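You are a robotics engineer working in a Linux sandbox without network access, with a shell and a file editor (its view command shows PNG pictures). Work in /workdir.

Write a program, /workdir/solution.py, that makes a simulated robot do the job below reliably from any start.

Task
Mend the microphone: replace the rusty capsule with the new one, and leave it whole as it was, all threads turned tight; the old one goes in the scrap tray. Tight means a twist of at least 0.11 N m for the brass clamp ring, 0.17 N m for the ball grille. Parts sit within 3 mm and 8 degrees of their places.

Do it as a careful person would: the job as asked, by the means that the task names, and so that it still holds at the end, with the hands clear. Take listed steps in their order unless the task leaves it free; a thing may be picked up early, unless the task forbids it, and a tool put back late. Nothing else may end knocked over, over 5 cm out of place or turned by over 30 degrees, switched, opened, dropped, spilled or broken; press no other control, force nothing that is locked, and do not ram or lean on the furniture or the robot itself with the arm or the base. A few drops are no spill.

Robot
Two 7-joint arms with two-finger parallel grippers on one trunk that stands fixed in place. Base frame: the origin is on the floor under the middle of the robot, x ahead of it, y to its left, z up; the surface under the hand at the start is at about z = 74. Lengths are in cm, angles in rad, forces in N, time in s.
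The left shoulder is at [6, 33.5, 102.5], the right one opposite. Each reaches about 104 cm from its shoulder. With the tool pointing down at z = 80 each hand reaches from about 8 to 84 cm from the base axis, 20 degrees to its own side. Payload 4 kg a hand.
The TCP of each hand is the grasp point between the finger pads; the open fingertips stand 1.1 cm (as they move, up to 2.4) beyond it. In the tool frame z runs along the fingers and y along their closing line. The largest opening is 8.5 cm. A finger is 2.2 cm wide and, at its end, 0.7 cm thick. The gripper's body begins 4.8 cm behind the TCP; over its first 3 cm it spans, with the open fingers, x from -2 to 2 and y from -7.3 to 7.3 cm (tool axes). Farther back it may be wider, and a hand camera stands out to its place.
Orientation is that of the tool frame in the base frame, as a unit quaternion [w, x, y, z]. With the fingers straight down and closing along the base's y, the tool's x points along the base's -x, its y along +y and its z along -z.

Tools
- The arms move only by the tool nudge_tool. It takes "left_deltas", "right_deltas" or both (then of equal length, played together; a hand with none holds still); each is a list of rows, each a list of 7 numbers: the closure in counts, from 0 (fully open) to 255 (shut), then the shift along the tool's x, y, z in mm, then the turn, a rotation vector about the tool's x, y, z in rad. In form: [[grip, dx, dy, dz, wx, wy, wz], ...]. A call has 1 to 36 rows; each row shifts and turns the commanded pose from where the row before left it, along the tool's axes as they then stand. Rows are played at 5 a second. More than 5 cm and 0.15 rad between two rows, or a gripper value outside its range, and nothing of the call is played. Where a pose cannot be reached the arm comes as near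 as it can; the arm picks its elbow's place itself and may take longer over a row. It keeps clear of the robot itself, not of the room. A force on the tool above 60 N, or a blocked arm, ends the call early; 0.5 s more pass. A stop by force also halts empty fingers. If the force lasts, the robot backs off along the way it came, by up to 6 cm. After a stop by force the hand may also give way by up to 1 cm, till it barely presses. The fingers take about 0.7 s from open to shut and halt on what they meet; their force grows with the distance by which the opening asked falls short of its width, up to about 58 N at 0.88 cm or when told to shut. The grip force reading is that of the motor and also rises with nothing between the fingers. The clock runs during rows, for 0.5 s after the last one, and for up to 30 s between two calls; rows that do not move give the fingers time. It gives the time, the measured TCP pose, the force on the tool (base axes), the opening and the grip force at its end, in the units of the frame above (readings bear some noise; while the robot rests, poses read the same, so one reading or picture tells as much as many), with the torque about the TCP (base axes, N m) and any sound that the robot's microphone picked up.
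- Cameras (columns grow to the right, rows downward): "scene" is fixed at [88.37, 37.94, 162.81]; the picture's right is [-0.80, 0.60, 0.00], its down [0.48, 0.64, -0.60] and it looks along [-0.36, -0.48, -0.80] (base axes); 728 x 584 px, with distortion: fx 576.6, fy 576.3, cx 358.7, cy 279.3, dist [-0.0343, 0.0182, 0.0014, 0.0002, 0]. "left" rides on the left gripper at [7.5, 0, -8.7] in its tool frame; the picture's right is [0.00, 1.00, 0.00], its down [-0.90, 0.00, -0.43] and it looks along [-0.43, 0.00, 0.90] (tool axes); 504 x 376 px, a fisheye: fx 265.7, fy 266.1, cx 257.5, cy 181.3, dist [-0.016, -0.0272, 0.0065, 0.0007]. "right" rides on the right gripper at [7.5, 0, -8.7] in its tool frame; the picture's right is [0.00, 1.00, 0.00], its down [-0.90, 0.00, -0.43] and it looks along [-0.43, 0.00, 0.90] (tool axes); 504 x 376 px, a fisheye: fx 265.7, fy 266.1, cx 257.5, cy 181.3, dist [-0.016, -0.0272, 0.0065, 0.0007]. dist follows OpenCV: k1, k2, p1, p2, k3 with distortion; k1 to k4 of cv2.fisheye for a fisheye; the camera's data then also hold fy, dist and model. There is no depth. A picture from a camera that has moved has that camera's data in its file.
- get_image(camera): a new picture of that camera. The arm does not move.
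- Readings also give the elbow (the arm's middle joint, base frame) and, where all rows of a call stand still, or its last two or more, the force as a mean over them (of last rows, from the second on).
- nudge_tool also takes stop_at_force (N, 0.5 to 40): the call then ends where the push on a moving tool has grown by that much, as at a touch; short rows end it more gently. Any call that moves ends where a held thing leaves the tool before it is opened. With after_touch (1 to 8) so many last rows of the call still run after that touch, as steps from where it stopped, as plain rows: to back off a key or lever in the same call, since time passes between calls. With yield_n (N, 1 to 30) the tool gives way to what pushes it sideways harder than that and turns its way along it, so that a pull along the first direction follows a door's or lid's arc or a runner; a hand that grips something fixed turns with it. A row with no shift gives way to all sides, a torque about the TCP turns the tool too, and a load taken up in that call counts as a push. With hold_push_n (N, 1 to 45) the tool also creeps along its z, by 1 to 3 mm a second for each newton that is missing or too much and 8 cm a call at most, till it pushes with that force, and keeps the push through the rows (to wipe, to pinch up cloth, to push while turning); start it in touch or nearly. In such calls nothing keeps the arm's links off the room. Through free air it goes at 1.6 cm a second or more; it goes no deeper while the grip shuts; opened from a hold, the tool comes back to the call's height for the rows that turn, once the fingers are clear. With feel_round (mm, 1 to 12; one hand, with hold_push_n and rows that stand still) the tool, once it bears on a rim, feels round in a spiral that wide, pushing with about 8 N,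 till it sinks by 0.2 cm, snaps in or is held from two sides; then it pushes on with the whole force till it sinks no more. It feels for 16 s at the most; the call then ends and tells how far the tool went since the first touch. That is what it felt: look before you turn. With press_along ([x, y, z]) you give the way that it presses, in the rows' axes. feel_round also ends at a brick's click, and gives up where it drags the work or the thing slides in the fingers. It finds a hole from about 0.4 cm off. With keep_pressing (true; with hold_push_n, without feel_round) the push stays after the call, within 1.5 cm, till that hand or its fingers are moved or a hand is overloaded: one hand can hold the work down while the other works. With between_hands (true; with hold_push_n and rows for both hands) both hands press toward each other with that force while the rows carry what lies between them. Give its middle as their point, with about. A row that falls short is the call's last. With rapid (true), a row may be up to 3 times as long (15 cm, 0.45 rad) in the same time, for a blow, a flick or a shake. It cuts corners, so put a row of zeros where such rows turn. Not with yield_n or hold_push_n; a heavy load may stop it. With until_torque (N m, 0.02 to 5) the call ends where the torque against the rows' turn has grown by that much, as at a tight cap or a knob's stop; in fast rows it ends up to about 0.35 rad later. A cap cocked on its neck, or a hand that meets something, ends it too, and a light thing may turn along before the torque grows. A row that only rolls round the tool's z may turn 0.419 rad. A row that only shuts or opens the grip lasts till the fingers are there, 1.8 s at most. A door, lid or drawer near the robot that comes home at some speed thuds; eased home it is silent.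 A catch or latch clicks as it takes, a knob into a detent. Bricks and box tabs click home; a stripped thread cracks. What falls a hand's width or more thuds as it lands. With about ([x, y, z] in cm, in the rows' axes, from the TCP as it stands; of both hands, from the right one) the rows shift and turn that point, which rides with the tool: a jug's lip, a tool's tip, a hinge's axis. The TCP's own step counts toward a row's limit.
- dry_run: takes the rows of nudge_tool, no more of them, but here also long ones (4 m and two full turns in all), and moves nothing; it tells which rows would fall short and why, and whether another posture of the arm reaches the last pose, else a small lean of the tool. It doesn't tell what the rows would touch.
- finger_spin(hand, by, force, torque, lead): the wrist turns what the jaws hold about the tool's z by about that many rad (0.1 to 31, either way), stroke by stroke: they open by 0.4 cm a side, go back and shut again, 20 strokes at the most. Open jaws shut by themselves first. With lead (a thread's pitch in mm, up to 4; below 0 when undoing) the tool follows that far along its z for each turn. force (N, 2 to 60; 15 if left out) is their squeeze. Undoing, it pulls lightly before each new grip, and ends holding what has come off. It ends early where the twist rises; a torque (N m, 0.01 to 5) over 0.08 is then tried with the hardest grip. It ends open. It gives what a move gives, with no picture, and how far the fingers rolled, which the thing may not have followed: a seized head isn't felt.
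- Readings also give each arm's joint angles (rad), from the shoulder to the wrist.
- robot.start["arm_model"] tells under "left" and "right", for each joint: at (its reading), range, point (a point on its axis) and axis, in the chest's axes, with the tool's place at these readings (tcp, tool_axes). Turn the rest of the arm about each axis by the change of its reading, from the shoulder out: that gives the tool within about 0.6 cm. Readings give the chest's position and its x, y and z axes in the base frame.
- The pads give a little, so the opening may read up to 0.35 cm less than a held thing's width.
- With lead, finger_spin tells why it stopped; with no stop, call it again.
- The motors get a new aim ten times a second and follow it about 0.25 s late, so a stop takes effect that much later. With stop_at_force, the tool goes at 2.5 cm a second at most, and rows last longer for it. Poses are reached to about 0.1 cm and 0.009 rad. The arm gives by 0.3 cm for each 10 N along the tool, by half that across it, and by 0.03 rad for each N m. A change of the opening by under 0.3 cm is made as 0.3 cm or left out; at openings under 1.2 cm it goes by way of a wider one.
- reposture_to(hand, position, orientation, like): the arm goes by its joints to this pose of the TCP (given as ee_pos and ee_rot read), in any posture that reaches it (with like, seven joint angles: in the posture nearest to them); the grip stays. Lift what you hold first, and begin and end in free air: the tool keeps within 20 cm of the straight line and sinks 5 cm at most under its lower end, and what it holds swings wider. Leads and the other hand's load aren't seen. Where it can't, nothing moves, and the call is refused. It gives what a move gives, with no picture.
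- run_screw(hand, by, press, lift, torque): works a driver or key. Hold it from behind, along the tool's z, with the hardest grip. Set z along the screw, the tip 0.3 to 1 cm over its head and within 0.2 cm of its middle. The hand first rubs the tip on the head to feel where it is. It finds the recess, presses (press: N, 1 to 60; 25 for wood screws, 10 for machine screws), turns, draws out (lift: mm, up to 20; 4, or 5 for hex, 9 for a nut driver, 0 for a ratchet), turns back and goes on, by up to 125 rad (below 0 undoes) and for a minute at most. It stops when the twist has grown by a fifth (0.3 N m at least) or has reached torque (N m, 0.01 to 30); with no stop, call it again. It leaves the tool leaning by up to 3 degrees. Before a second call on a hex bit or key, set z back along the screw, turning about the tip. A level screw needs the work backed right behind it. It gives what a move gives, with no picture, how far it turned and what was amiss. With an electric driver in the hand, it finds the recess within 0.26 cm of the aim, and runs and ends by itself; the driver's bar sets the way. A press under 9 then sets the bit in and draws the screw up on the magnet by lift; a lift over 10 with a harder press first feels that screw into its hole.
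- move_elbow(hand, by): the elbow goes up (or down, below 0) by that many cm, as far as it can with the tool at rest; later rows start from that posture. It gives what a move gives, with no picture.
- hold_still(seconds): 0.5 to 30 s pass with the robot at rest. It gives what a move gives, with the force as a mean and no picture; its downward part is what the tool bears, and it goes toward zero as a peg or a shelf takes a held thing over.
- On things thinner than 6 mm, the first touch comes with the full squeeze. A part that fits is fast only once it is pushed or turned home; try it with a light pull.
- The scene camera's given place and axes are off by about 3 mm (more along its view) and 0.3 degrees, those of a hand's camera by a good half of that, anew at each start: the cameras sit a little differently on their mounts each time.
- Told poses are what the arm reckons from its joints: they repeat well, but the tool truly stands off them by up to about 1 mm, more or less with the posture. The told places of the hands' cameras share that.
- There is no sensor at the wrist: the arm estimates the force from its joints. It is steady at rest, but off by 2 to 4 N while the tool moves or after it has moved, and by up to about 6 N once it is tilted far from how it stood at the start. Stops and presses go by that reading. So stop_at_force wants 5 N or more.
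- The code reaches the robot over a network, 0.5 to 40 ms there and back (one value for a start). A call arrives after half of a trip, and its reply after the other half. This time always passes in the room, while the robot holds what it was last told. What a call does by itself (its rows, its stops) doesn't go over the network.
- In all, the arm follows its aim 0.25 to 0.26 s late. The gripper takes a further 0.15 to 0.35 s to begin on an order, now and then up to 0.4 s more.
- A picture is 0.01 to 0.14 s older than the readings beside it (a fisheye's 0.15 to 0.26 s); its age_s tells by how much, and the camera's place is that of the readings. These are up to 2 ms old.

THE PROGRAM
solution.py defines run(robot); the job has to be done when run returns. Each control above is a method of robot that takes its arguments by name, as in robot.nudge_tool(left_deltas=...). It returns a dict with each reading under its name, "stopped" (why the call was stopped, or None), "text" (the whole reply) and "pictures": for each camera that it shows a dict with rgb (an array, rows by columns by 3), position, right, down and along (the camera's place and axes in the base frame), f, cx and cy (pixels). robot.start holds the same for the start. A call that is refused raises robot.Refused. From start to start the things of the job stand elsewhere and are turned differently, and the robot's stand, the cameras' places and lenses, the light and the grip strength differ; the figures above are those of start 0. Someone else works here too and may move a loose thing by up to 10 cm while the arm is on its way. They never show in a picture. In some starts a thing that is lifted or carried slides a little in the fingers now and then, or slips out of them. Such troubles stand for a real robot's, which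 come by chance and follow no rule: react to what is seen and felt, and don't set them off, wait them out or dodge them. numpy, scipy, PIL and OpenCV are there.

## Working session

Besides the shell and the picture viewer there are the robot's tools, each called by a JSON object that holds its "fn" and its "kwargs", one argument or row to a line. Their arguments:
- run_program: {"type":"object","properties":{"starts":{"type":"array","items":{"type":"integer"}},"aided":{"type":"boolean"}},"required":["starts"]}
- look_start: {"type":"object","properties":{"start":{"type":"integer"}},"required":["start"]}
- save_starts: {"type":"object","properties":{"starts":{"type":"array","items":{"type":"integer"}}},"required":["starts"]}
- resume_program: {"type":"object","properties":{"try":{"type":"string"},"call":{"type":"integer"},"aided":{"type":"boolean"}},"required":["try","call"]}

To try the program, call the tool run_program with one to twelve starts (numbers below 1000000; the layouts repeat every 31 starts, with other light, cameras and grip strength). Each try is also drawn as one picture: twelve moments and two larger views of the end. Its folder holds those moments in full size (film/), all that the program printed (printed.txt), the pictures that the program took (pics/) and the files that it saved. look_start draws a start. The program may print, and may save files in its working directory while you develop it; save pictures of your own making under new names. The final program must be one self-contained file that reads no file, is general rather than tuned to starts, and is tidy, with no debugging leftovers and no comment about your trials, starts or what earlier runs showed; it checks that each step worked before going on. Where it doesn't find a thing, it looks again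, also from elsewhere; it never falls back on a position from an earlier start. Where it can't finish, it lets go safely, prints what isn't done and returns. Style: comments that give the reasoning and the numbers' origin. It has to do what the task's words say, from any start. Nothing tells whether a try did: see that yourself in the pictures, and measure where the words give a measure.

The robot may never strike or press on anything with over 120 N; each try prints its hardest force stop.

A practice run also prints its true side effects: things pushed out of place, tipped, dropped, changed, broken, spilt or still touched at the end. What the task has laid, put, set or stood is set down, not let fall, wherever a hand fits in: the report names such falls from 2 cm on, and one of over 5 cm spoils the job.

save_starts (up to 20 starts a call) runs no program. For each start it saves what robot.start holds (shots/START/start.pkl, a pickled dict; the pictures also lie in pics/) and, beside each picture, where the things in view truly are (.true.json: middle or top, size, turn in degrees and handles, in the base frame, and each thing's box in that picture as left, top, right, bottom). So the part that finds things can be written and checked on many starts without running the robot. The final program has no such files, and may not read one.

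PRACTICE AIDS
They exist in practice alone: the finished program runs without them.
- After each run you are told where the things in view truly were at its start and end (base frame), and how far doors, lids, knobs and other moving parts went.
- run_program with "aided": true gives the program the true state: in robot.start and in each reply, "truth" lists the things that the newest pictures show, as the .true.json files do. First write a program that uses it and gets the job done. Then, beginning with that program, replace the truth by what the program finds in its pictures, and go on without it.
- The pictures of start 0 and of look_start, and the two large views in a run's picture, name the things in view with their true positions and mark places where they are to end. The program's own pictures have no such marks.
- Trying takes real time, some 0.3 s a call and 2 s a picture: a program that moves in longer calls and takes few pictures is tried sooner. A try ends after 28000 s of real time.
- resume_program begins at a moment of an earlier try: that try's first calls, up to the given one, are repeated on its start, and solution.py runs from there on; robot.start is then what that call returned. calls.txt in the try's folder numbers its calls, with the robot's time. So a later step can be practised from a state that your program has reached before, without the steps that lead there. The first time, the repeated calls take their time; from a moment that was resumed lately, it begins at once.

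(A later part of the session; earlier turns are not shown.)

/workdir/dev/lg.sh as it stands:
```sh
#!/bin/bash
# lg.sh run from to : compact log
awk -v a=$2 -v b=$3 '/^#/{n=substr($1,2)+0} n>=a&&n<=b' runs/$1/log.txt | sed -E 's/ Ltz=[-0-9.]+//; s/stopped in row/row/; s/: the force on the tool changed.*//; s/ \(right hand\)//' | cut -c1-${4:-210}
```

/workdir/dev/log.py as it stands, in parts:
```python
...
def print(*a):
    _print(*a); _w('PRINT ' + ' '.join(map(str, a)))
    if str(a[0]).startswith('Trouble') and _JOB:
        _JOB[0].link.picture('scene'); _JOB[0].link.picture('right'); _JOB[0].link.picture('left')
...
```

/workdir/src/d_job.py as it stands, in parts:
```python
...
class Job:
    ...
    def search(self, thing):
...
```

View /workdir/runs/027_start117/film.png

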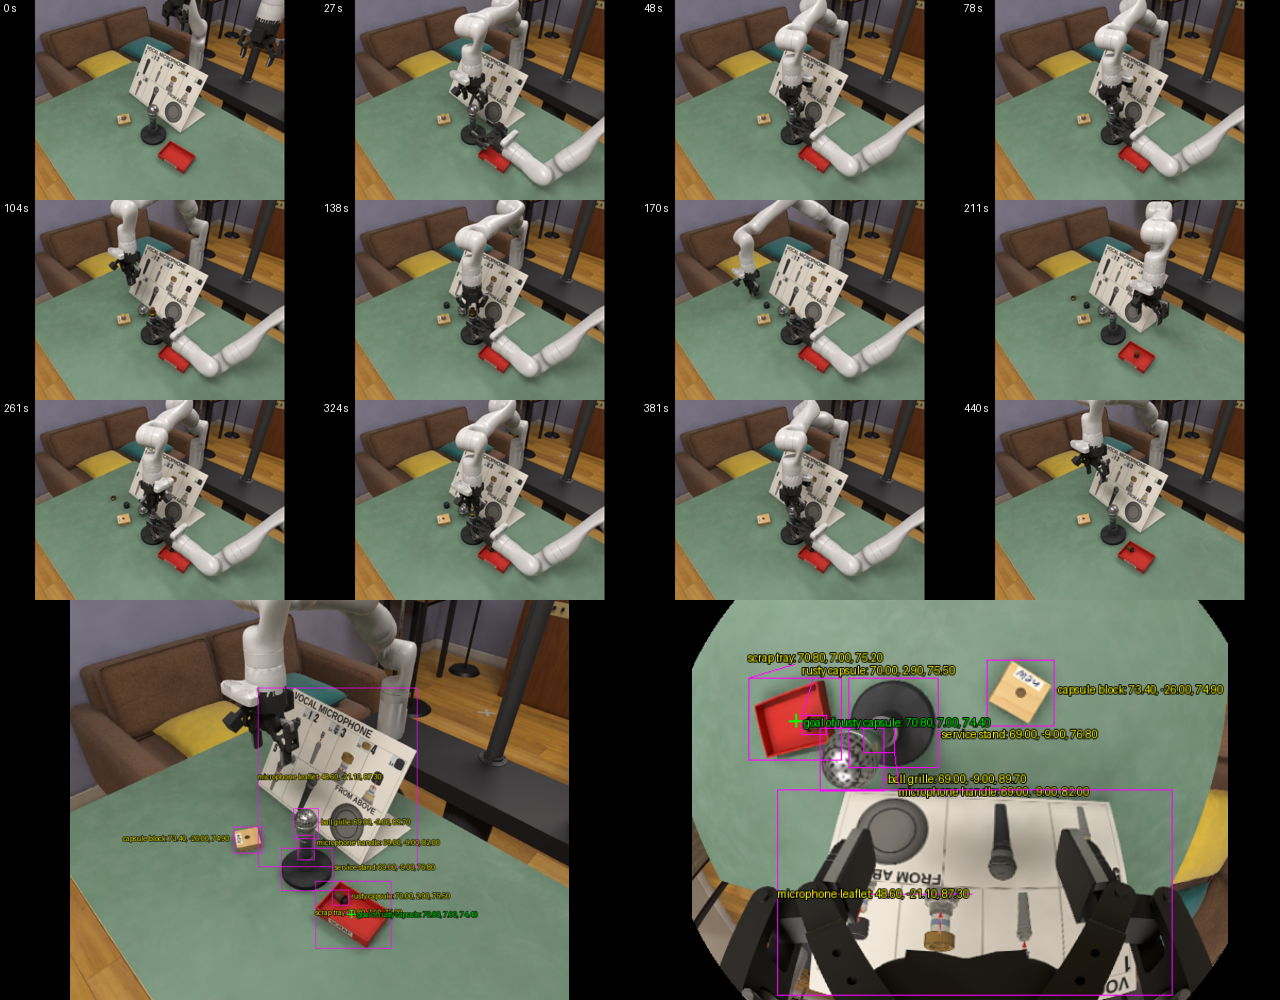

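```bash
cd /workdir && cat > dev/slides.py <<'E'
"""offset of the carried part from the TCP, call by call, where the truth shows it"""
import re,sys,glob,numpy as np
K=dict(grille='G',filter='F',ring='R')
for f in sorted(sum((glob.glob(a+'/log.txt') for a in sys.argv[1:]),[])):
    print('==',f); last=None; out=[]
    for l in open(f):
        if not l.startswith('#') or ' R p=' not in l: continue
        w=l.split()[3]; top=w.split('/')[0]
        k='O' if top=='scrap' else 'N' if top=='mount:capsule' else K.get(top.split(':')[-1])
        m=re.search(rf' {k}\[([^]]*)\]y(-?\d+)t(\d+)',l); ff=float(re.search(r'ff=([\d.]+)',l)[1])
        if top!=last:
            if out: print(last,' '.join(out))
            last,out=top,[]
        if m and ff>1 and not re.search('unscrew|screw_on:[a-z]+$|screw_on:[a-z]+/grip',w):
            p=np.array(re.search(r'R p=\[([^]]*)\]',l)[1].split(','),float); d=np.array(m[1].split(','),float)-p
            out.append(f"{l.split()[0]}({np.hypot(*d[:2]):.1f},{d[2]:.1f},t{m[3]})")
    if out: print(last,' '.join(out))
E
python3 dev/slides.py 'runs/027_*' | cut -c1-220
```

```text
== runs/027_start117/log.txt
remove:grille #30(0.1,-0.3,t2) #31(0.1,-0.3,t2) #33(0.1,-0.3,t2) #34(0.0,-0.3,t2) #36(0.1,-0.3,t1)
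remove:filter #45(0.2,-1.8,t0) #46(0.2,-1.8,t0) #48(0.2,-1.7,t0)
remove:ring #64(0.1,-1.8,t0) #65(0.1,-1.7,t0) #67(0.1,-1.8,t0)
scrap #83(0.4,-1.9,t7) #85(0.4,-2.0,t9) #87(0.4,-1.9,t9)
mount:capsule #109(0.1,-2.0,t0) #111(0.0,-2.0,t1) #113(0.0,-2.0,t1) #114(0.1,-2.0,t1) #116(0.1,-2.0,t1) #117(0.0,-2.1,t1) #118(0.1,-2.0,t0) #125(0.1,-2.0,t1) #126(0.1,-1.9,t0)
mount:ring #133(0.1,-1.9,t0) #137(0.1,-1.8,t0) #138(0.1,-1.8,t1) #140(0.1,-1.8,t0) #141(0.0,-1.8,t0)
mount:filter #160(0.1,-1.8,t0) #162(0.1,-1.8,t0) #164(0.0,-1.9,t0) #165(0.1,-1.9,t1) #167(0.1,-1.8,t0) #168(0.1,-1.7,t0) #169(0.1,-1.7,t1)
mount:grille #178(0.1,-0.4,t0) #180(0.1,-0.4,t0) #182(0.1,-0.3,t0) #183(0.2,-0.4,t0) #185(0.1,-0.4,t0) #186(0.1,-0.4,t0)
== runs/027_start118/log.txt
remove:grille #26(0.1,-0.3,t0) #27(0.1,-0.3,t0) #29(0.0,-0.4,t0) #30(0.1,-0.4,t0) #32(0.0,-0.3,t0)
remove:filter #41(0.1,-1.7,t0) #42(0.0,-1.7,t0) #44(0.1,-1.6,t0)
remove:ring #60(0.1,-1.8,t0) #61(0.1,-1.8,t0) #63(0.1,-1.8,t0)
scrap #77(0.3,-1.9,t5) #79(0.4,-2.0,t6) #81(0.4,-2.0,t6)
mount:capsule #105(0.1,-2.0,t0) #106(0.1,-1.9,t0) #108(0.1,-2.0,t0) #109(0.1,-2.0,t0) #110(0.1,-2.0,t0) #111(0.1,-2.0,t0) #112(0.1,-2.0,t0) #117(0.1,-2.0,t1) #118(0.1,-1.9,t1)
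mount:ring #125(0.1,-1.8,t0) #127(0.1,-1.8,t0) #129(0.1,-1.8,t0) #130(0.1,-1.8,t0) #132(0.1,-1.8,t0) #133(0.1,-1.8,t0)
mount:filter #153(0.1,-1.7,t0) #157(0.1,-1.8,t0) #158(0.1,-1.7,t0) #160(0.1,-1.8,t0) #161(0.0,-1.6,t0)
mount:grille #170(0.0,-0.4,t0) #172(0.1,-0.4,t1) #174(0.1,-0.3,t1) #175(0.1,-0.3,t1) #177(0.1,-0.3,t1) #178(0.0,-0.4,t0)
== runs/027_start120/log.txt
remove:grille #29(0.1,-0.4,t0) #30(0.1,-0.4,t1) #32(0.0,-0.4,t0) #33(0.1,-0.4,t0) #35(0.1,-0.3,t0)
remove:filter #44(0.1,-1.7,t0) #45(0.1,-1.8,t0) #47(0.1,-1.7,t0)
remove:ring #82(0.1,-1.8,t0) #83(0.0,-1.8,t1) #85(0.0,-1.8,t1) #86(0.1,-1.8,t1) #88(0.0,-1.8,t0)
scrap #93(0.1,-2.1,t0) #94(0.1,-2.1,t1) #96(0.1,-2.1,t1) #100(0.1,-2.1,t1) #102(0.1,-2.1,t1) #104(0.1,-2.1,t1) #106(0.1,-1.9,t0)
mount:capsule #128(0.0,-2.0,t0) #132(0.1,-2.0,t0) #133(0.1,-2.0,t0) #135(0.1,-2.1,t0) #136(0.0,-2.1,t0) #137(0.1,-2.1,t0) #142(0.1,-2.0,t0)
mount:ring #151(0.1,-1.9,t0) #153(0.1,-1.9,t0) #154(0.1,-1.9,t0) #156(0.1,-1.9,t1) #157(0.1,-1.9,t0)
mount:filter #194(0.1,-1.8,t0) #195(0.0,-1.5,t0) #197(0.0,-1.5,t0) #198(0.0,-0.7,t1) #199(0.1,-0.2,t1) #201(0.1,-0.0,t0)
mount:grille #210(0.1,-0.4,t0) #212(0.1,-0.3,t0) #214(0.1,-0.3,t0) #215(0.1,-0.4,t0) #217(0.1,-0.4,t0) #218(0.1,-0.4,t0)
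== runs/027_start131/log.txt
remove:grille #31(0.1,-0.3,t2) #32(0.1,-0.3,t1) #34(0.1,-0.3,t1) #35(0.2,-0.3,t1) #37(0.2,-0.3,t0)
remove:filter #46(0.1,-1.7,t0) #47(0.0,-1.6,t0) #49(0.1,-1.6,t0)
remove:ring #65(0.1,-1.8,t0) #66(0.1,-1.8,t0) #68(0.1,-1.8,t0)
scrap #84(0.1,-2.1,t1) #86(0.1,-2.1,t0) #88(0.1,-2.1,t0)
mount:capsule #110(0.2,-2.1,t0) #112(0.1,-2.1,t0) #113(0.2,-2.1,t0) #115(0.2,-2.1,t0) #116(0.1,-2.1,t0) #118(0.1,-2.1,t0) #119(0.1,-2.1,t0) #120(0.1,-2.1,t0) #121(0.1,-2.1,t0)
mount:ring #130(0.0,-1.9,t0) #132(0.0,-1.9,t0) #133(0.0,-1.9,t0) #135(0.1,-1.9,t0) #136(0.1,-1.9,t0)
mount:filter #172(0.0,-1.8,t0) #173(0.0,-1.7,t0) #175(0.0,-1.7,t0) #176(0.1,-1.6,t0)
mount:grille #185(0.1,-0.3,t0) #187(0.0,-0.3,t0) #189(0.1,-0.4,t0) #190(0.0,-0.4,t0) #192(0.1,-0.4,t0) #193(0.1,-0.4,t0)
== runs/027_start134/log.txt
remove:grille #32(0.1,-0.3,t0) #33(0.1,-0.7,t0) #35(0.1,-0.7,t0) #36(0.1,-0.8,t0) #38(0.1,-0.7,t0)
remove:filter #47(0.1,-1.5,t0) #48(0.0,-1.5,t0) #50(0.0,-1.4,t0)
remove:ring #66(0.1,-1.4,t0) #67(0.1,-1.4,t0) #69(0.1,-1.3,t0)
scrap #84(0.1,-1.9,t3) #86(0.1,-2.0,t4) #88(0.1,-2.0,t4)
mount:capsule #110(0.1,-2.1,t0) #112(0.0,-2.1,t0) #113(0.0,-2.1,t0) #115(0.1,-2.1,t0) #116(0.1,-2.1,t0) #117(0.1,-2.1,t0) #121(0.0,-2.0,t0)
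mount:ring #128(0.0,-1.9,t0) #132(0.1,-1.9,t0) #133(0.0,-1.9,t0) #135(0.0,-2.0,t0) #136(0.1,-1.9,t0)
mount:filter #159(0.0,-1.6,t0) #161(0.1,-1.7,t0) #163(0.1,-1.7,t0) #164(0.0,-1.7,t0) #166(0.0,-1.7,t0) #167(0.1,-1.5,t0) #168(0.1,-1.4,t0)
mount:grille #177(0.0,-0.3,t0) #181(0.1,-0.5,t0) #182(0.0,-0.5,t0) #184(0.0,-0.4,t0) #185(0.1,-0.2,t0)
== runs/027_start137/log.txt
remove:grille #29(0.1,-0.6,t1) #30(0.1,-0.9,t4) #32(0.2,-0.9,t4) #33(0.1,-0.9,t4) #35(0.2,-0.9,t4)
remove:filter #40(0.0,-1.7,t0) #41(0.1,-1.7,t0) #42(0.0,-1.7,t0) #44(0.0,-1.6,t0) #45(0.1,-1.7,t0) #47(0.1,-1.6,t0)
remove:ring #63(0.1,-1.7,t0) #64(0.1,-1.7,t0) #66(0.1,-1.7,t0)
scrap #82(0.1,-2.0,t1) #84(0.0,-2.1,t1) #86(0.1,-2.0,t1)
mount:capsule #106(0.1,-2.0,t0) #108(0.0,-2.0,t1) #110(0.1,-1.9,t1) #111(0.0,-2.0,t1) #113(0.0,-2.0,t1) #114(0.0,-2.0,t0) #116(0.1,-2.0,t1) #118(0.0,-1.9,t1) #119(0.0,-1.9,t1) #120(0.1,-1.9,t0)
mount:ring #127(0.0,-1.8,t0) #131(0.1,-1.8,t0) #132(0.0,-1.8,t0) #134(0.1,-1.8,t1) #135(0.0,-1.8,t0)
mount:filter #155(0.1,-1.5,t0) #157(0.0,-1.6,t0) #159(0.1,-1.6,t0) #160(0.0,-1.6,t0) #162(0.1,-1.6,t0) #163(0.0,-1.3,t3) #164(0.0,-1.3,t3)
mount:grille #173(0.1,-0.4,t0) #175(0.0,-0.4,t0) #177(0.1,-0.4,t0) #178(0.0,-0.4,t0) #180(0.0,-0.4,t0) #181(0.1,-0.5,t0)
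== runs/027_start140/log.txt
remove:grille #29(0.1,-0.3,t2) #30(0.0,-0.3,t2) #32(0.1,-0.4,t2) #33(0.1,-0.3,t2) #35(0.1,-0.3,t1)
remove:filter #40(0.1,-1.7,t0) #41(0.0,-1.7,t0) #42(0.1,-1.8,t1) #44(0.1,-1.8,t1) #45(0.1,-1.8,t1) #47(0.1,-1.7,t0)
remove:ring #63(0.1,-1.8,t0) #64(0.0,-1.8,t1) #66(0.1,-1.8,t0)
scrap #81(0.2,-2.1,t2) #83(0.2,-2.1,t2) #85(0.2,-2.1,t2)
mount:capsule #105(0.1,-2.0,t0) #109(0.1,-2.1,t0) #110(0.1,-2.0,t0) #112(0.1,-2.0,t0) #113(0.1,-2.0,t0) #115(0.1,-2.0,t0) #118(0.1,-2.0,t0) #119(0.1,-2.0,t0)
mount:ring #126(0.1,-2.0,t0) #128(0.0,-2.0,t0) #130(0.0,-1.9,t0) #131(0.1,-1.9,t0) #133(0.1,-2.0,t0) #134(0.1,-2.0,t0)
mount:filter #171(0.1,-1.8,t0) #173(0.1,-1.7,t0) #175(0.1,-1.8,t0) #176(0.0,-1.8,t0) #178(0.1,-1.8,t0) #179(0.1,-1.6,t0)
mount:grille #192(0.1,-0.4,t0) #193(0.1,-0.4,t0) #195(0.0,-0.5,t0) #196(0.0,-0.5,t0)
== runs/027_start18/log.txt
remove:grille #28(0.2,-0.3,t3) #29(0.2,-0.3,t3) #31(0.1,-0.3,t3) #32(0.1,-0.3,t3) #34(0.1,-0.3,t0)
remove:filter #43(0.2,-1.7,t1) #44(0.2,-1.7,t0) #46(0.2,-1.6,t0)
remove:ring #62(0.0,-1.7,t0) #63(0.1,-1.8,t0) #65(0.1,-1.8,t0)
scrap #80(0.4,-1.8,t17) #82(0.6,-1.9,t18) #84(0.5,-1.8,t18)
mount:capsule #104(0.1,-2.0,t0) #108(0.1,-2.0,t0) #109(0.0,-2.0,t0) #111(0.1,-2.0,t0) #112(0.1,-2.0,t0) #114(0.1,-2.0,t0) #119(0.1,-2.0,t0) #120(0.1,-2.0,t1) #121(0.1,-1.9,t0)
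mount:ring #130(0.0,-1.8,t0) #132(0.0,-1.8,t0) #133(0.1,-1.8,t0) #135(0.0,-1.8,t0) #136(0.1,-1.8,t0)
mount:filter #159(0.1,-1.7,t0) #160(0.1,-1.8,t0) #162(0.1,-1.8,t0) #163(0.1,-1.7,t0)
mount:grille #172(0.0,-0.4,t0) #176(0.0,-0.4,t0) #177(0.1,-0.4,t0) #179(0.1,-0.4,t0) #180(0.1,-0.5,t0)
```

```bash
cd /workdir && for r in 131 140 18; do grep -E "screw_on:(ring|grille) R|PRINT (clamp|ball)" runs/027_start$r/log.txt | sed -E 's/ t=[0-9.]+ \([0-9]+\)//; s/mount:[a-z]+\/screw_on://; s/ [SBTLNOF]\[[^ ]*//g; s/STOP stopped in row/STOP/; s/: the torque grew.*measured one//; s/ Lz=[0-9.]+//; s/\[[0-9.,-]+\]y/y/g' | grep -B2 -E "rad" | grep -v "^--" | tail -36 | cut -c1-170; echo; done
```

```text
#138 ring R p=[59.11,-8.95,90.43] j7=1.67 f=[-1.1,2.2,0.9] tz=-0.03 w=3.12 ff=31.5 Lfz=0.4 Ltz=0.58 TRUTH Ry141t0
#139 ring R p=[59.11,-8.95,90.43] j7=1.67 f=[-1.1,2.3,1.1] tz=-0.04 w=4.35 ff=0.1 Lfz=0.3 Ltz=0.6
PRINT clamp ring: 0.8 rad, 0.02 N m
#141 ring R p=[59.07,-8.91,90.36] j7=-2.33 f=[-0.9,0.2,3.1] tz=-0.13 w=3.12 ff=25.7 Lfz=0.3 Ltz=0.38 TRUTH Ry-118t0
#142 ring R p=[59.04,-8.89,90.31] j7=-2.33 f=[-1.6,2.8,0.6] tz=-0.03 w=4.35 ff=0.1 Lfz=0.6 Ltz=0.47
PRINT clamp ring: 5.4 rad, -0.01 N m
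#145 ring R p=[59.08,-8.93,90.45] j7=-2.25 f=[-1.3,0.3,1.5] tz=-0.15 w=3.17 ff=26.0 Lfz=0.8 Ltz=0.45 TRUTH Ry-50t0
#146 ring R p=[59.06,-8.94,90.32] j7=-2.25 f=[-1.0,0.9,-0.2] tz=-0.14 w=4.35 ff=0.0 Lfz=0.6 Ltz=0.48
PRINT clamp ring: 10.5 rad, 0.01 N m
#149 ring R p=[59.12,-8.93,90.55] j7=-0.04 f=[-0.5,1.7,2.6] tz=-0.14 w=3.17 ff=31.5 Lfz=0.8 Ltz=0.28 TRUTH Ry-139t0
#150 ring R p=[59.11,-8.95,90.34] j7=-0.04 f=[-1.4,1.7,-0.4] tz=-0.09 w=4.35 ff=0.1 Lfz=0.9 Ltz=0.3
PRINT clamp ring: 12.0 rad, -0.02 N m
#153 ring R p=[59.08,-8.92,90.36] j7=-0.66 f=[-2.1,0.2,0.0] tz=0.13 w=3.04 ff=23.9 Lfz=1.2 Ltz=0.23 TRUTH Ry-170t0
#154 ring R p=[59.08,-8.93,90.36] j7=-0.67 f=[-2.0,0.2,-0.1] tz=-0.06 w=4.4 ff=0.1 Lfz=2.0 Ltz=0.36 TRUTH
PRINT clamp ring: 12.7 rad, 0.16 N m
#157 ring R p=[59.13,-8.97,90.28] j7=-1.05 f=[-0.7,1.0,0.8] tz=0.01 w=3.12 ff=26.2 Lfz=0.6 Ltz=0.3 TRUTH Hy89t0
#158 ring R p=[59.13,-8.97,90.28] j7=-1.05 f=[-1.0,1.1,0.7] tz=-0.04 w=4.45 ff=0.1 Lfz=0.7 Ltz=0.36 TRUTH Hy89t0
PRINT clamp ring: 13.2 rad, 0.06 N m
#161 ring R p=[59.02,-8.89,90.2] j7=-1.68 f=[-1.0,2.2,0.0] tz=0.3 w=3.07 ff=24.6 Lfz=1.2 Ltz=-0.13 TRUTH Ry-174t0 Hy88t0
#162 ring R p=[59.01,-8.89,90.19] j7=-1.70 f=[-0.9,1.9,-0.8] tz=-0.13 w=4.4 ff=0.0 Lfz=0.7 Ltz=0.12 TRUTH Ry-173t0 Hy89t0
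PRINT clamp ring: 13.9 rad, 0.34 N m
#194 grille R p=[59.06,-8.94,90.23] j7=-2.23 f=[-1.2,1.1,1.3] tz=0.06 w=5.15 ff=25.4 Lfz=1.4 Ltz=0.55 TRUTH Gy180t0 Hy89t0
#195 grille R p=[59.06,-8.94,90.23] j7=-2.23 f=[-1.3,0.8,1.4] tz=0.03 w=6.32 ff=0.0 Lfz=1.4 Ltz=0.59
PRINT ball grille: 5.2 rad, 0.03 N m
#198 grille R p=[59.04,-8.95,90.31] j7=-2.25 f=[-1.5,2.0,2.9] tz=-0.06 w=5.2 ff=18.9 Lfz=0.9 Ltz=0.43 TRUTH Gy-113t0 Hy89t0
#199 grille R p=[59.02,-8.97,90.28] j7=-2.25 f=[-1.6,1.1,0.1] tz=-0.2 w=6.4 ff=0.1 Lfz=1.0 Ltz=0.49
PRINT ball grille: 10.3 rad, 0.10 N m
#202 grille R p=[59.05,-8.9,90.44] j7=-1.91 f=[-1.6,1.3,3.5] tz=-0.05 w=5.2 ff=20.4 Lfz=0.2 Ltz=0.53 TRUTH Gy-23t0
#203 grille R p=[59.03,-8.9,90.26] j7=-1.91 f=[-0.9,1.2,2.4] tz=-0.12 w=6.32 ff=0.1 Lfz=-0.3 Ltz=0.53 TRUTH
PRINT ball grille: 15.0 rad, 0.03 N m
#206 grille R p=[59.03,-8.89,90.28] j7=-2.54 f=[-1.9,1.1,-0.2] tz=0.09 w=5.2 ff=18.6 Lfz=-0.2 Ltz=0.3 TRUTH Ry-174t0 Gy-64t0
#207 grille R p=[59.03,-8.88,90.28] j7=-2.54 f=[-1.6,1.5,-0.2] tz=-0.09 w=6.32 ff=0.0 Lfz=-0.5 Ltz=0.5 TRUTH Ry-173t0 Gy-63t0 Hy89t0
PRINT ball grille: 15.7 rad, 0.19 N m
#210 grille R p=[59.02,-8.87,90.07] j7=-0.85 f=[-0.7,2.8,2.2] tz=0.45 w=5.2 ff=18.5 Lfz=1.1 Ltz=0.02 TRUTH Ry172t1 Gy-81t1 Hy73t1
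#211 grille R p=[59.01,-8.87,90.06] j7=-0.87 f=[-0.9,3.2,2.0] tz=-0.14 w=6.4 ff=0.1 Lfz=0.8 Ltz=0.66 TRUTH Ry173t1 Gy-80t1 Hy74t1
PRINT ball grille: 16.3 rad, 0.61 N m

#135 ring R p=[59.02,-3.98,90.42] j7=-2.32 f=[0.8,-0.2,0.2] tz=0.16 w=3.16 ff=40.2 Lfz=-2.0 Ltz=-0.09 TRUTH Ry-102t0
#136 ring R p=[59.01,-3.98,90.41] j7=-2.31 f=[0.1,-0.9,0.4] tz=0.04 w=4.37 ff=0.1 Lfz=-1.6 Ltz=0.01
PRINT clamp ring: 5.1 rad, 0.11 N m
#139 ring R p=[58.98,-4.01,90.53] j7=-2.32 f=[0.6,-0.7,2.8] tz=0.05 w=3.16 ff=39.6 Lfz=-2.8 Ltz=-0.21 TRUTH Ry-39t0
#140 ring R p=[58.99,-4.0,90.4] j7=-2.32 f=[0.2,-0.2,-0.1] tz=0.12 w=4.37 ff=0.0 Lfz=-2.8 Ltz=-0.2
PRINT clamp ring: 10.3 rad, -0.03 N m
#143 ring R p=[59.03,-3.96,90.55] j7=-0.09 f=[2.0,0.8,1.2] tz=0.02 w=3.16 ff=36.0 Lfz=-1.5 Ltz=0.24 TRUTH Ry-137t0
#144 ring R p=[58.97,-3.99,90.4] j7=-0.09 f=[0.6,0.2,-1.4] tz=0.13 w=4.37 ff=0.0 Lfz=-2.7 Ltz=0.21
PRINT clamp ring: 12.0 rad, -0.07 N m
#147 ring R p=[58.98,-3.95,90.41] j7=-0.72 f=[2.3,-0.3,-0.6] tz=0.08 w=3.16 ff=39.8 Lfz=-2.9 Ltz=-0.14
#148 ring R p=[58.91,-3.86,90.4] j7=-0.73 f=[1.1,0.6,-0.4] tz=-0.02 w=4.37 ff=0.1 Lfz=-2.8 Ltz=-0.05
PRINT clamp ring: 12.7 rad, 0.10 N m
#150 ring R p=[58.93,-3.86,90.27] j7=-1.26 f=[0.4,0.2,-0.2] tz=0.33 w=3.11 ff=34.7 Lfz=-3.7 Ltz=-0.25
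#151 ring R p=[58.93,-3.88,90.15] j7=-1.26 f=[-0.3,0.0,-1.4] tz=0.25 w=4.45 ff=0.1 Lfz=-3.7 Ltz=-0.17
PRINT clamp ring: 13.3 rad, 0.08 N m
#154 ring R p=[58.9,-3.8,90.17] j7=-1.57 f=[1.1,-1.9,0.5] tz=0.49 w=3.08 ff=33.6 Lfz=-2.8 Ltz=-0.45 TRUTH Ry177t0 Hy78t0
#155 ring R p=[58.9,-3.8,90.16] j7=-1.59 f=[0.9,-1.3,0.6] tz=0.02 w=4.4 ff=0.1 Lfz=-1.9 Ltz=-0.1 TRUTH Ry178t0 Hy79t0
PRINT clamp ring: 13.7 rad, 0.41 N m
#197 grille R p=[59.03,-3.99,90.28] j7=-2.30 f=[-0.1,1.1,-0.7] tz=0.1 w=5.24 ff=44.5 Lfz=-3.3 Ltz=0.05 TRUTH Ry178t0 Gy174t0
#198 grille R p=[59.04,-4.0,90.28] j7=-2.30 f=[0.3,0.8,-0.9] tz=0.09 w=6.41 ff=0.1 Lfz=-3.3 Ltz=0.05
PRINT ball grille: 5.2 rad, 0.01 N m
#201 grille R p=[59.03,-3.95,90.38] j7=-2.32 f=[0.7,0.8,1.8] tz=0.13 w=5.12 ff=23.9 Lfz=-2.6 Ltz=0.12 TRUTH Gy-119t0
#202 grille R p=[59.03,-3.94,90.27] j7=-2.31 f=[0.9,0.2,-1.2] tz=0.04 w=6.33 ff=0.0 Lfz=-2.5 Ltz=0.26
PRINT ball grille: 10.3 rad, 0.12 N m
#205 grille R p=[59.05,-3.94,90.44] j7=-1.86 f=[0.2,0.7,2.8] tz=0.21 w=5.15 ff=22.1 Lfz=-3.7 Ltz=0.19 TRUTH Gy-27t0 Hy78t0
#206 grille R p=[59.11,-3.92,90.4] j7=-1.86 f=[0.3,-0.1,1.3] tz=0.09 w=6.36 ff=0.0 Lfz=-3.8 Ltz=0.21 TRUTH Gy-26t0 Hy79t0
PRINT ball grille: 15.0 rad, 0.07 N m
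#208 grille R p=[59.0,-3.98,90.41] j7=-2.39 f=[-0.3,-0.1,-0.2] tz=0.21 w=5.15 ff=21.9 Lfz=-3.1 Ltz=-0.12 TRUTH Ry177t0 Gy-61t0 Hy78t0
#209 grille R p=[59.1,-3.95,90.36] j7=-2.40 f=[0.6,-0.1,-0.3] tz=0.06 w=6.33 ff=0.0 Lfz=-3.3 Ltz=0.08 TRUTH Ry178t0 Gy-60t0 Hy79t0
PRINT ball grille: 15.6 rad, 0.17 N m
#213 grille R p=[59.06,-3.93,90.45] j7=-0.44 f=[1.1,0.1,1.4] tz=0.22 w=5.21 ff=26.0 Lfz=-2.2 Ltz=-0.22 TRUTH Ry176t0 Gy-72t0 Hy77t0
#214 grille R p=[59.06,-3.93,90.45] j7=-0.45 f=[1.1,0.2,1.2] tz=-0.22 w=6.41 ff=0.1 Lfz=-2.1 Ltz=0.05 TRUTH Ry177t0 Gy-71t0 Hy78t0
PRINT ball grille: 15.9 rad, 0.36 N m

#137 ring R p=[58.94,6.09,90.23] j7=-2.52 f=[0.7,-0.2,-0.8] tz=0.16 w=3.05 ff=25.4 Lfz=1.0 Ltz=-0.25 TRUTH Ry-81t0
#138 ring R p=[58.88,6.03,90.25] j7=-2.52 f=[0.4,1.1,0.5] tz=0.17 w=4.4 ff=0.1 Lfz=0.9 Ltz=-0.26 TRUTH
PRINT clamp ring: 5.1 rad, -0.01 N m
#141 ring R p=[58.91,6.06,90.11] j7=-2.43 f=[-0.2,0.8,0.5] tz=0.04 w=3.12 ff=25.6 Lfz=0.9 Ltz=-0.26 TRUTH Ry-27t0
#142 ring R p=[58.91,6.06,90.11] j7=-2.43 f=[-1.1,0.1,0.9] tz=0.03 w=4.35 ff=0.0 Lfz=1.0 Ltz=-0.26 TRUTH Ry-27t0
PRINT clamp ring: 10.4 rad, 0.01 N m
#145 ring R p=[58.95,6.06,90.26] j7=-0.11 f=[0.1,-0.2,4.8] tz=0.02 w=3.05 ff=24.4 Lfz=0.6 Ltz=-0.22 TRUTH Ry-117t0
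#146 ring R p=[58.91,6.05,90.11] j7=-0.11 f=[0.0,-0.9,2.0] tz=0.04 w=4.4 ff=0.1 Lfz=0.6 Ltz=-0.22 TRUTH Ry-117t0
PRINT clamp ring: 12.0 rad, -0.01 N m
#148 ring R p=[58.9,6.05,90.12] j7=-0.65 f=[0.0,0.6,0.0] tz=0.24 w=3.05 ff=24.9 Lfz=0.6 Ltz=-0.47 TRUTH Ry-151t0
#149 ring R p=[58.9,6.05,90.12] j7=-0.66 f=[0.0,0.6,0.2] tz=0.05 w=4.4 ff=0.1 Lfz=1.1 Ltz=-0.25 TRUTH Ry-151t0
PRINT clamp ring: 12.6 rad, 0.20 N m
#181 grille R p=[58.95,6.07,90.25] j7=-2.50 f=[1.3,-1.1,0.4] tz=0.03 w=5.2 ff=25.8 Lfz=-0.1 Ltz=-0.22 TRUTH Gy-110t0
#182 grille R p=[58.91,6.11,90.25] j7=-2.50 f=[0.6,-1.1,1.5] tz=0.06 w=6.4 ff=0.0 Lfz=-0.5 Ltz=-0.2
PRINT ball grille: 5.2 rad, -0.01 N m
#185 grille R p=[58.92,6.07,90.13] j7=-2.49 f=[-0.2,-0.4,1.0] tz=0.08 w=5.12 ff=17.0 Lfz=0.5 Ltz=-0.19 TRUTH Gy-56t0
#186 grille R p=[58.92,6.07,90.13] j7=-2.49 f=[-0.7,0.0,1.0] tz=0.06 w=6.35 ff=0.1 Lfz=0.3 Ltz=-0.17 TRUTH
PRINT ball grille: 10.5 rad, 0.02 N m
#189 grille R p=[58.91,6.08,90.03] j7=-1.70 f=[3.1,-2.6,1.1] tz=0.15 w=5.2 ff=20.4 Lfz=1.5 Ltz=-0.09 TRUTH Ry-151t0 Gy47t0
#190 grille R p=[58.87,6.1,90.01] j7=-1.70 f=[1.6,-1.1,1.3] tz=0.14 w=6.4 ff=0.2 Lfz=0.9 Ltz=-0.14 TRUTH Ry-151t0 Gy47t0
PRINT ball grille: 15.0 rad, -0.02 N m
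#192 grille R p=[58.91,6.13,90.05] j7=-2.25 f=[0.3,0.1,1.7] tz=0.21 w=5.12 ff=19.0 Lfz=0.7 Ltz=-0.33 TRUTH Ry-151t0 Gy18t0
#193 grille R p=[58.91,6.13,90.04] j7=-2.26 f=[-0.1,-0.3,0.9] tz=0.04 w=6.35 ff=0.0 Lfz=0.6 Ltz=-0.11 TRUTH Ry-151t0 Gy18t0
PRINT ball grille: 15.6 rad, 0.20 N m
#197 grille R p=[58.89,6.06,90.15] j7=-0.12 f=[0.0,-0.8,-0.1] tz=0.6 w=5.15 ff=17.3 Lfz=-0.6 Ltz=-0.76 TRUTH Ry-153t0 Gy2t0 Hy87t0
#198 grille R p=[58.89,6.06,90.15] j7=-0.14 f=[-0.1,-0.5,-0.9] tz=-0.05 w=6.35 ff=0.1 Lfz=-0.6 Ltz=-0.12 TRUTH Ry-152t0 Gy4t0 Hy88t0
PRINT ball grille: 15.8 rad, 0.65 N m
```

```bash
cd /workdir && dev/lg.sh 027_start120 194 222 300 | sed -E 's/ [SBLNTOH]\[[^ ]*//g; s/ Lz=[0-9.]+//'; echo; dev/lg.sh 027_start137 160 182 300 | sed -E 's/ [SBLNTOH]\[[^ ]*//g; s/ Lz=[0-9.]+//'; for r in runs/027*; do echo $r $(grep -o " F\[[^ ]*" $r/log.txt | tail -1); done
```

```text
#194 t=407.1 (4) mount:filter/fetch:filter R p=[63.21,-38.15,80.16] j7=1.33 f=[-0.7,0.6,0.4] tz=-0.05 w=2.68 ff=3.3 Lfz=-0.3 TRUTH F[63.2,-38.2,78.4]y89t0
#195 t=411.0 (16) mount:filter/lower_on:filter/travel R p=[59.03,-9.03,96.15] j7=0.91 f=[0.5,0.6,0.2] tz=0.17 w=2.68 ff=3.4 Lfz=-0.3 TRUTH F[59.0,-9.0,94.7]y90t0
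#196 PIC right mount:filter/lower_on:filter 
     fit lower_on [59.04 -9.03 93.05] -> [58.84 -9.34 93.05] q=0.40
#197 t=412.9 (5) mount:filter/lower_on:filter R p=[59.01,-8.9,94.77] j7=0.90 f=[-0.5,0.5,1.3] tz=0.14 w=2.68 ff=3.4 Lfz=-0.3 TRUTH F[59.0,-8.9,93.3]y90t0
#198 t=415.0 (10) mount:filter/lower_on:filter R p=[59.02,-8.86,93.29] j7=0.89 f=[-0.6,-0.4,1.5] tz=0.04 w=2.68 ff=3.1 Lfz=-0.3 STOP row 8
#199 t=416.7 (8) mount:filter/lower_on:filter R p=[59.06,-8.95,92.67] j7=0.89 f=[-0.6,0.2,-0.5] tz=0.04 w=2.68 ff=3.5 Lfz=0.0 STOP row 6
#200 PIC left mount:filter/lower_on:filter F[59.1,-9.0,92.6]y90t1
#201 t=419.8 (11) mount:filter/lower_on:filter/feel_round R p=[59.13,-8.96,91.25] j7=0.89 f=[0.0,0.1,0.9] tz=0.12 w=3.12 ff=23.1 Lfz=-0.2 STOP row 2: it sank and bears again, or is held from two sides; the commanded pose is now the measured one {the right tool went since the first touch: [0
#202 t=421.1 (4) mount:filter R p=[59.13,-8.96,91.24] j7=0.89 f=[0.3,0.5,-0.1] tz=0.12 w=5.21 ff=0.1 Lfz=-0.2 TRUTH F[59.1,-9.0,90.4]y90t0
#203 t=422.4 (5) mount:filter/travel R p=[59.04,-8.9,95.5] j7=0.91 f=[0.0,0.3,0.2] tz=0.1 w=5.21 ff=0.0 Lfz=-0.3
#204 PIC right mount:filter 
#205 t=425.8 (10) mount:grille/fetch:grille/search/travel R p=[66.86,-21.81,95.49] j7=-0.25 f=[-1.6,2.2,0.3] tz=0.05 w=8.52 ff=0.0 Lfz=-0.3
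#206 PIC right mount:grille/fetch:grille/search 
     find ball grille [ 66.78 -21.87  74.  ] q=0.52
#207 t=428.0 (8) mount:grille/fetch:grille/travel R p=[66.78,-21.81,81.27] j7=-0.28 f=[-0.6,1.1,1.3] tz=-0.02 w=8.47 ff=0.0 Lfz=-0.1
#208 PIC right mount:grille/fetch:grille 
     fit fetch [ 66.78 -21.87  74.  ] -> [ 66.64 -21.89  74.  ] q=0.58
#209 t=430.7 (9) mount:grille/fetch:grille R p=[66.65,-21.94,77.25] j7=-0.29 f=[0.1,0.4,1.0] tz=0.01 w=7.2 ff=0.0 Lfz=-0.1
#210 t=432.6 (7) mount:grille/fetch:grille R p=[66.65,-21.95,77.26] j7=-0.28 f=[0.1,0.4,1.2] tz=0.02 w=5.21 ff=32.6 Lfz=-0.2 TRUTH G[66.6,-22.0,76.9]y19t0
#211 t=435.5 (11) mount:grille/fetch:grille R p=[66.66,-21.87,77.23] j7=1.09 f=[-0.2,1.1,0.9] tz=0.05 w=6.4 ff=0.1 Lfz=0.3
#212 t=436.6 (4) mount:grille/fetch:grille/grip:grille R p=[66.68,-21.89,77.25] j7=1.09 f=[-1.1,0.7,0.9] tz=-0.02 w=5.21 ff=26.8 Lfz=0.1 TRUTH G[66.7,-22.0,76.9]y19t0
#213 PIC right mount:grille/fetch:grille 
#214 t=437.9 (4) mount:grille/fetch:grille R p=[66.6,-21.9,80.25] j7=1.10 f=[-0.2,-0.3,-0.6] tz=0.14 w=5.21 ff=33.5 Lfz=0.3 TRUTH G[66.6,-22.0,79.9]y19t0
#215 t=442.0 (16) mount:grille/screw_on:grille/lower_on:grille/travel R p=[58.99,-8.94,96.2] j7=2.31 f=[0.1,-0.2,0.9] tz=0.13 w=5.24 ff=33.5 Lfz=0.1 TRUTH G[59.0,-9.0,95.8]y110t0
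#216 PIC right mount:grille/screw_on:grille/lower_on:grille G[59.0,-9.0,95.9]y111t0
     fit lower_on [59.   -8.95 92.9 ] -> [59.14 -8.85 92.9 ] q=0.51
#217 t=443.2 (3) mount:grille/screw_on:grille/lower_on:grille R p=[59.05,-8.94,95.56] j7=2.32 f=[-1.3,1.3,-0.2] tz=-0.08 w=5.24 ff=33.7 Lfz=0.1 TRUTH G[59.1,-9.0,95.2]y111t0
#218 t=448.0 (18) mount:grille/screw_on:grille/lower_on:grille R p=[59.06,-8.86,90.32] j7=2.28 f=[-0.2,-0.4,0.7] tz=0.08 w=5.24 ff=34.1 Lfz=-0.2 STOP row 21
#219 t=453.6 (24) mount:grille/screw_on:grille R p=[59.06,-9.02,90.17] j7=-2.24 f=[0.7,0.2,-2.3] tz=0.11 w=5.24 ff=33.4 Lfz=0.4 TRUTH F[59.1,-9.0,90.4]y90t0 R[59.1,-9.0,88.3]y136t0 G[59.1,-9.0,89.9]y177t0
#220 t=454.9 (5) mount:grille/screw_on:grille R p=[59.07,-9.01,90.18] j7=-2.24 f=[-0.1,-0.2,0.4] tz=0.07 w=6.4 ff=0.1 Lfz=0.4
PRINT ball grille: 5.1 rad, 0.03 N m
#221 t=460.3 (20) mount:grille/screw_on:grille R p=[59.09,-9.01,90.46] j7=2.26 f=[-0.9,0.3,0.4] tz=-0.1 w=6.4 ff=0.0 Lfz=0.5
#222 t=461.9 (8) mount:grille/screw_on:grille/grip:grille R p=[59.04,-8.96,90.49] j7=2.26 f=[1.0,2.5,0.6] tz=0.05 w=5.12 ff=26.3 Lfz=0.4 TRUTH F[59.0,-9.1,90.4]y90t0 R[59.1,-9.1,88.3]y136t0 G[59.1,-9.1,89.9]y177t0

#160 t=344.3 (19) mount:filter/lower_on:filter/travel R p=[63.97,-14.01,96.12] j7=-1.28 f=[-0.4,-0.8,-0.3] tz=0.03 w=2.76 ff=3.0 Lfz=-3.0 TRUTH F[64.0,-14.0,94.5]y109t0
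#161 PIC right mount:filter/lower_on:filter 
     fit lower_on [ 63.97 -14.03  93.02] -> [ 63.77 -13.98  93.02] q=0.35
#162 t=345.6 (5) mount:filter/lower_on:filter R p=[64.05,-13.98,94.85] j7=-1.28 f=[1.6,0.0,-1.1] tz=0.09 w=2.76 ff=3.2 Lfz=-3.1 TRUTH F[64.0,-13.9,93.2]y109t0
#163 t=347.4 (11) mount:filter/lower_on:filter R p=[63.98,-14.02,93.78] j7=-1.27 f=[1.3,-1.1,-1.2] tz=-0.13 w=3.12 ff=15.7 Lfz=-3.3 STOP row 7
#164 t=349.5 (16) mount:filter/lower_on:filter R p=[64.1,-13.99,91.78] j7=-1.27 f=[0.0,-2.1,2.1] tz=0.18 w=3.16 ff=26.4 Lfz=-3.1 TRUTH F[64.1,-14.0,90.5]y112t3
#165 t=351.3 (13) mount:filter R p=[64.09,-13.98,91.77] j7=-1.27 f=[1.5,-0.9,-2.7] tz=0.17 w=5.16 ff=0.1 Lfz=-3.2 TRUTH F[64.0,-13.9,90.4]y113t0
#166 t=352.4 (7) mount:filter/travel R p=[64.09,-13.98,95.46] j7=-1.28 f=[0.1,0.1,0.6] tz=0.04 w=5.16 ff=0.0 Lfz=-3.0
#167 PIC right mount:filter 
#168 t=355.0 (14) mount:grille/fetch:grille/search/travel R p=[69.74,-27.47,95.42] j7=-0.08 f=[0.8,-0.6,-0.2] tz=0.09 w=8.53 ff=0.1 Lfz=-2.5
#169 PIC right mount:grille/fetch:grille/search 
     find ball grille [ 69.62 -27.73  74.  ] q=0.46
#170 t=357.0 (11) mount:grille/fetch:grille/travel R p=[69.7,-27.7,81.31] j7=-0.09 f=[-0.3,-1.7,0.6] tz=-0.04 w=8.53 ff=0.1 Lfz=-2.8
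#171 PIC right mount:grille/fetch:grille
     fit fetch [ 69.62 -27.73  74.  ] -> [ 69.62 -27.65  74.  ] q=0.59
#172 t=360.5 (21) mount:grille/fetch:grille R p=[69.64,-27.64,77.27] j7=-0.09 f=[0.4,-3.8,-0.6] tz=0.08 w=7.12 ff=0.1 Lfz=-2.7
#173 t=362.1 (12) mount:grille/fetch:grille R p=[69.66,-27.65,77.3] j7=-0.09 f=[0.2,-3.6,-0.4] tz=0.04 w=5.12 ff=22.6 Lfz=-2.9 TRUTH G[69.6,-27.6,76.9]y30t0
#174 t=364.9 (20) mount:grille/fetch:grille R p=[69.73,-27.64,77.23] j7=1.30 f=[0.8,-1.3,0.2] tz=0.05 w=6.33 ff=0.1 Lfz=-3.0
#175 t=366.3 (12) mount:grille/fetch:grille/grip:grille R p=[69.73,-27.62,77.27] j7=1.30 f=[1.9,-1.1,-0.2] tz=0.06 w=5.08 ff=39.3 Lfz=-3.0 TRUTH G[69.7,-27.6,76.9]y30t0
#176 PIC right mount:grille/fetch:grille 
#177 t=367.6 (5) mount:grille/fetch:grille R p=[69.66,-27.64,80.3] j7=1.31 f=[-0.1,-2.0,1.2] tz=-0.01 w=5.08 ff=39.8 Lfz=-2.9 TRUTH G[69.7,-27.6,79.9]y30t0
#178 t=371.5 (18) mount:grille/screw_on:grille/lower_on:grille/travel R p=[64.01,-14.0,96.24] j7=2.56 f=[2.0,-3.3,-0.7] tz=-0.12 w=5.08 ff=39.6 Lfz=-3.0 TRUTH G[64.0,-14.0,95.8]y120t0
#179 PIC right mount:grille/screw_on:grille/lower_on:grille 
     fit lower_on [ 64.02 -14.    92.94] -> [ 64.   -14.    92.94] q=0.53
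#180 t=372.7 (3) mount:grille/screw_on:grille/lower_on:grille R p=[64.01,-14.01,95.52] j7=2.55 f=[0.3,-2.7,-2.7] tz=-0.02 w=5.08 ff=39.3 Lfz=-3.1 TRUTH G[64.0,-14.0,95.1]y120t0
#181 t=377.5 (19) mount:grille/screw_on:grille/lower_on:grille R p=[64.01,-13.95,90.37] j7=2.52 f=[1.6,-2.3,-0.7] tz=0.15 w=5.08 ff=39.5 Lfz=-3.0 STOP row 21
#182 t=380.1 (12) mount:grille/screw_on:grille R p=[64.0,-13.97,90.35] j7=1.61 f=[-0.3,-1.5,-0.2] tz=-0.08 w=5.08 ff=39.7 Lfz=-2.5 STOP row 7: the torque grew by the amount asked; the commanded pose is now the measured one TRUTH G[64.0,-14.0,89.9]y62t0
runs/027_start117 F[69.0,-8.9,90.4]y87t0
runs/027_start118 F[59.0,6.0,90.4]y87t0
runs/027_start120 F[59.0,-9.0,90.4]y90t0
runs/027_start131 F[59.1,-9.0,90.4]y76t0
runs/027_start134 F[59.1,-4.0,90.4]y-18t0
runs/027_start137 F[64.0,-14.0,90.4]y113t0
runs/027_start140 F[59.0,-4.0,90.4]y92t0
runs/027_start18 F[58.9,6.0,90.4]y90t0
```

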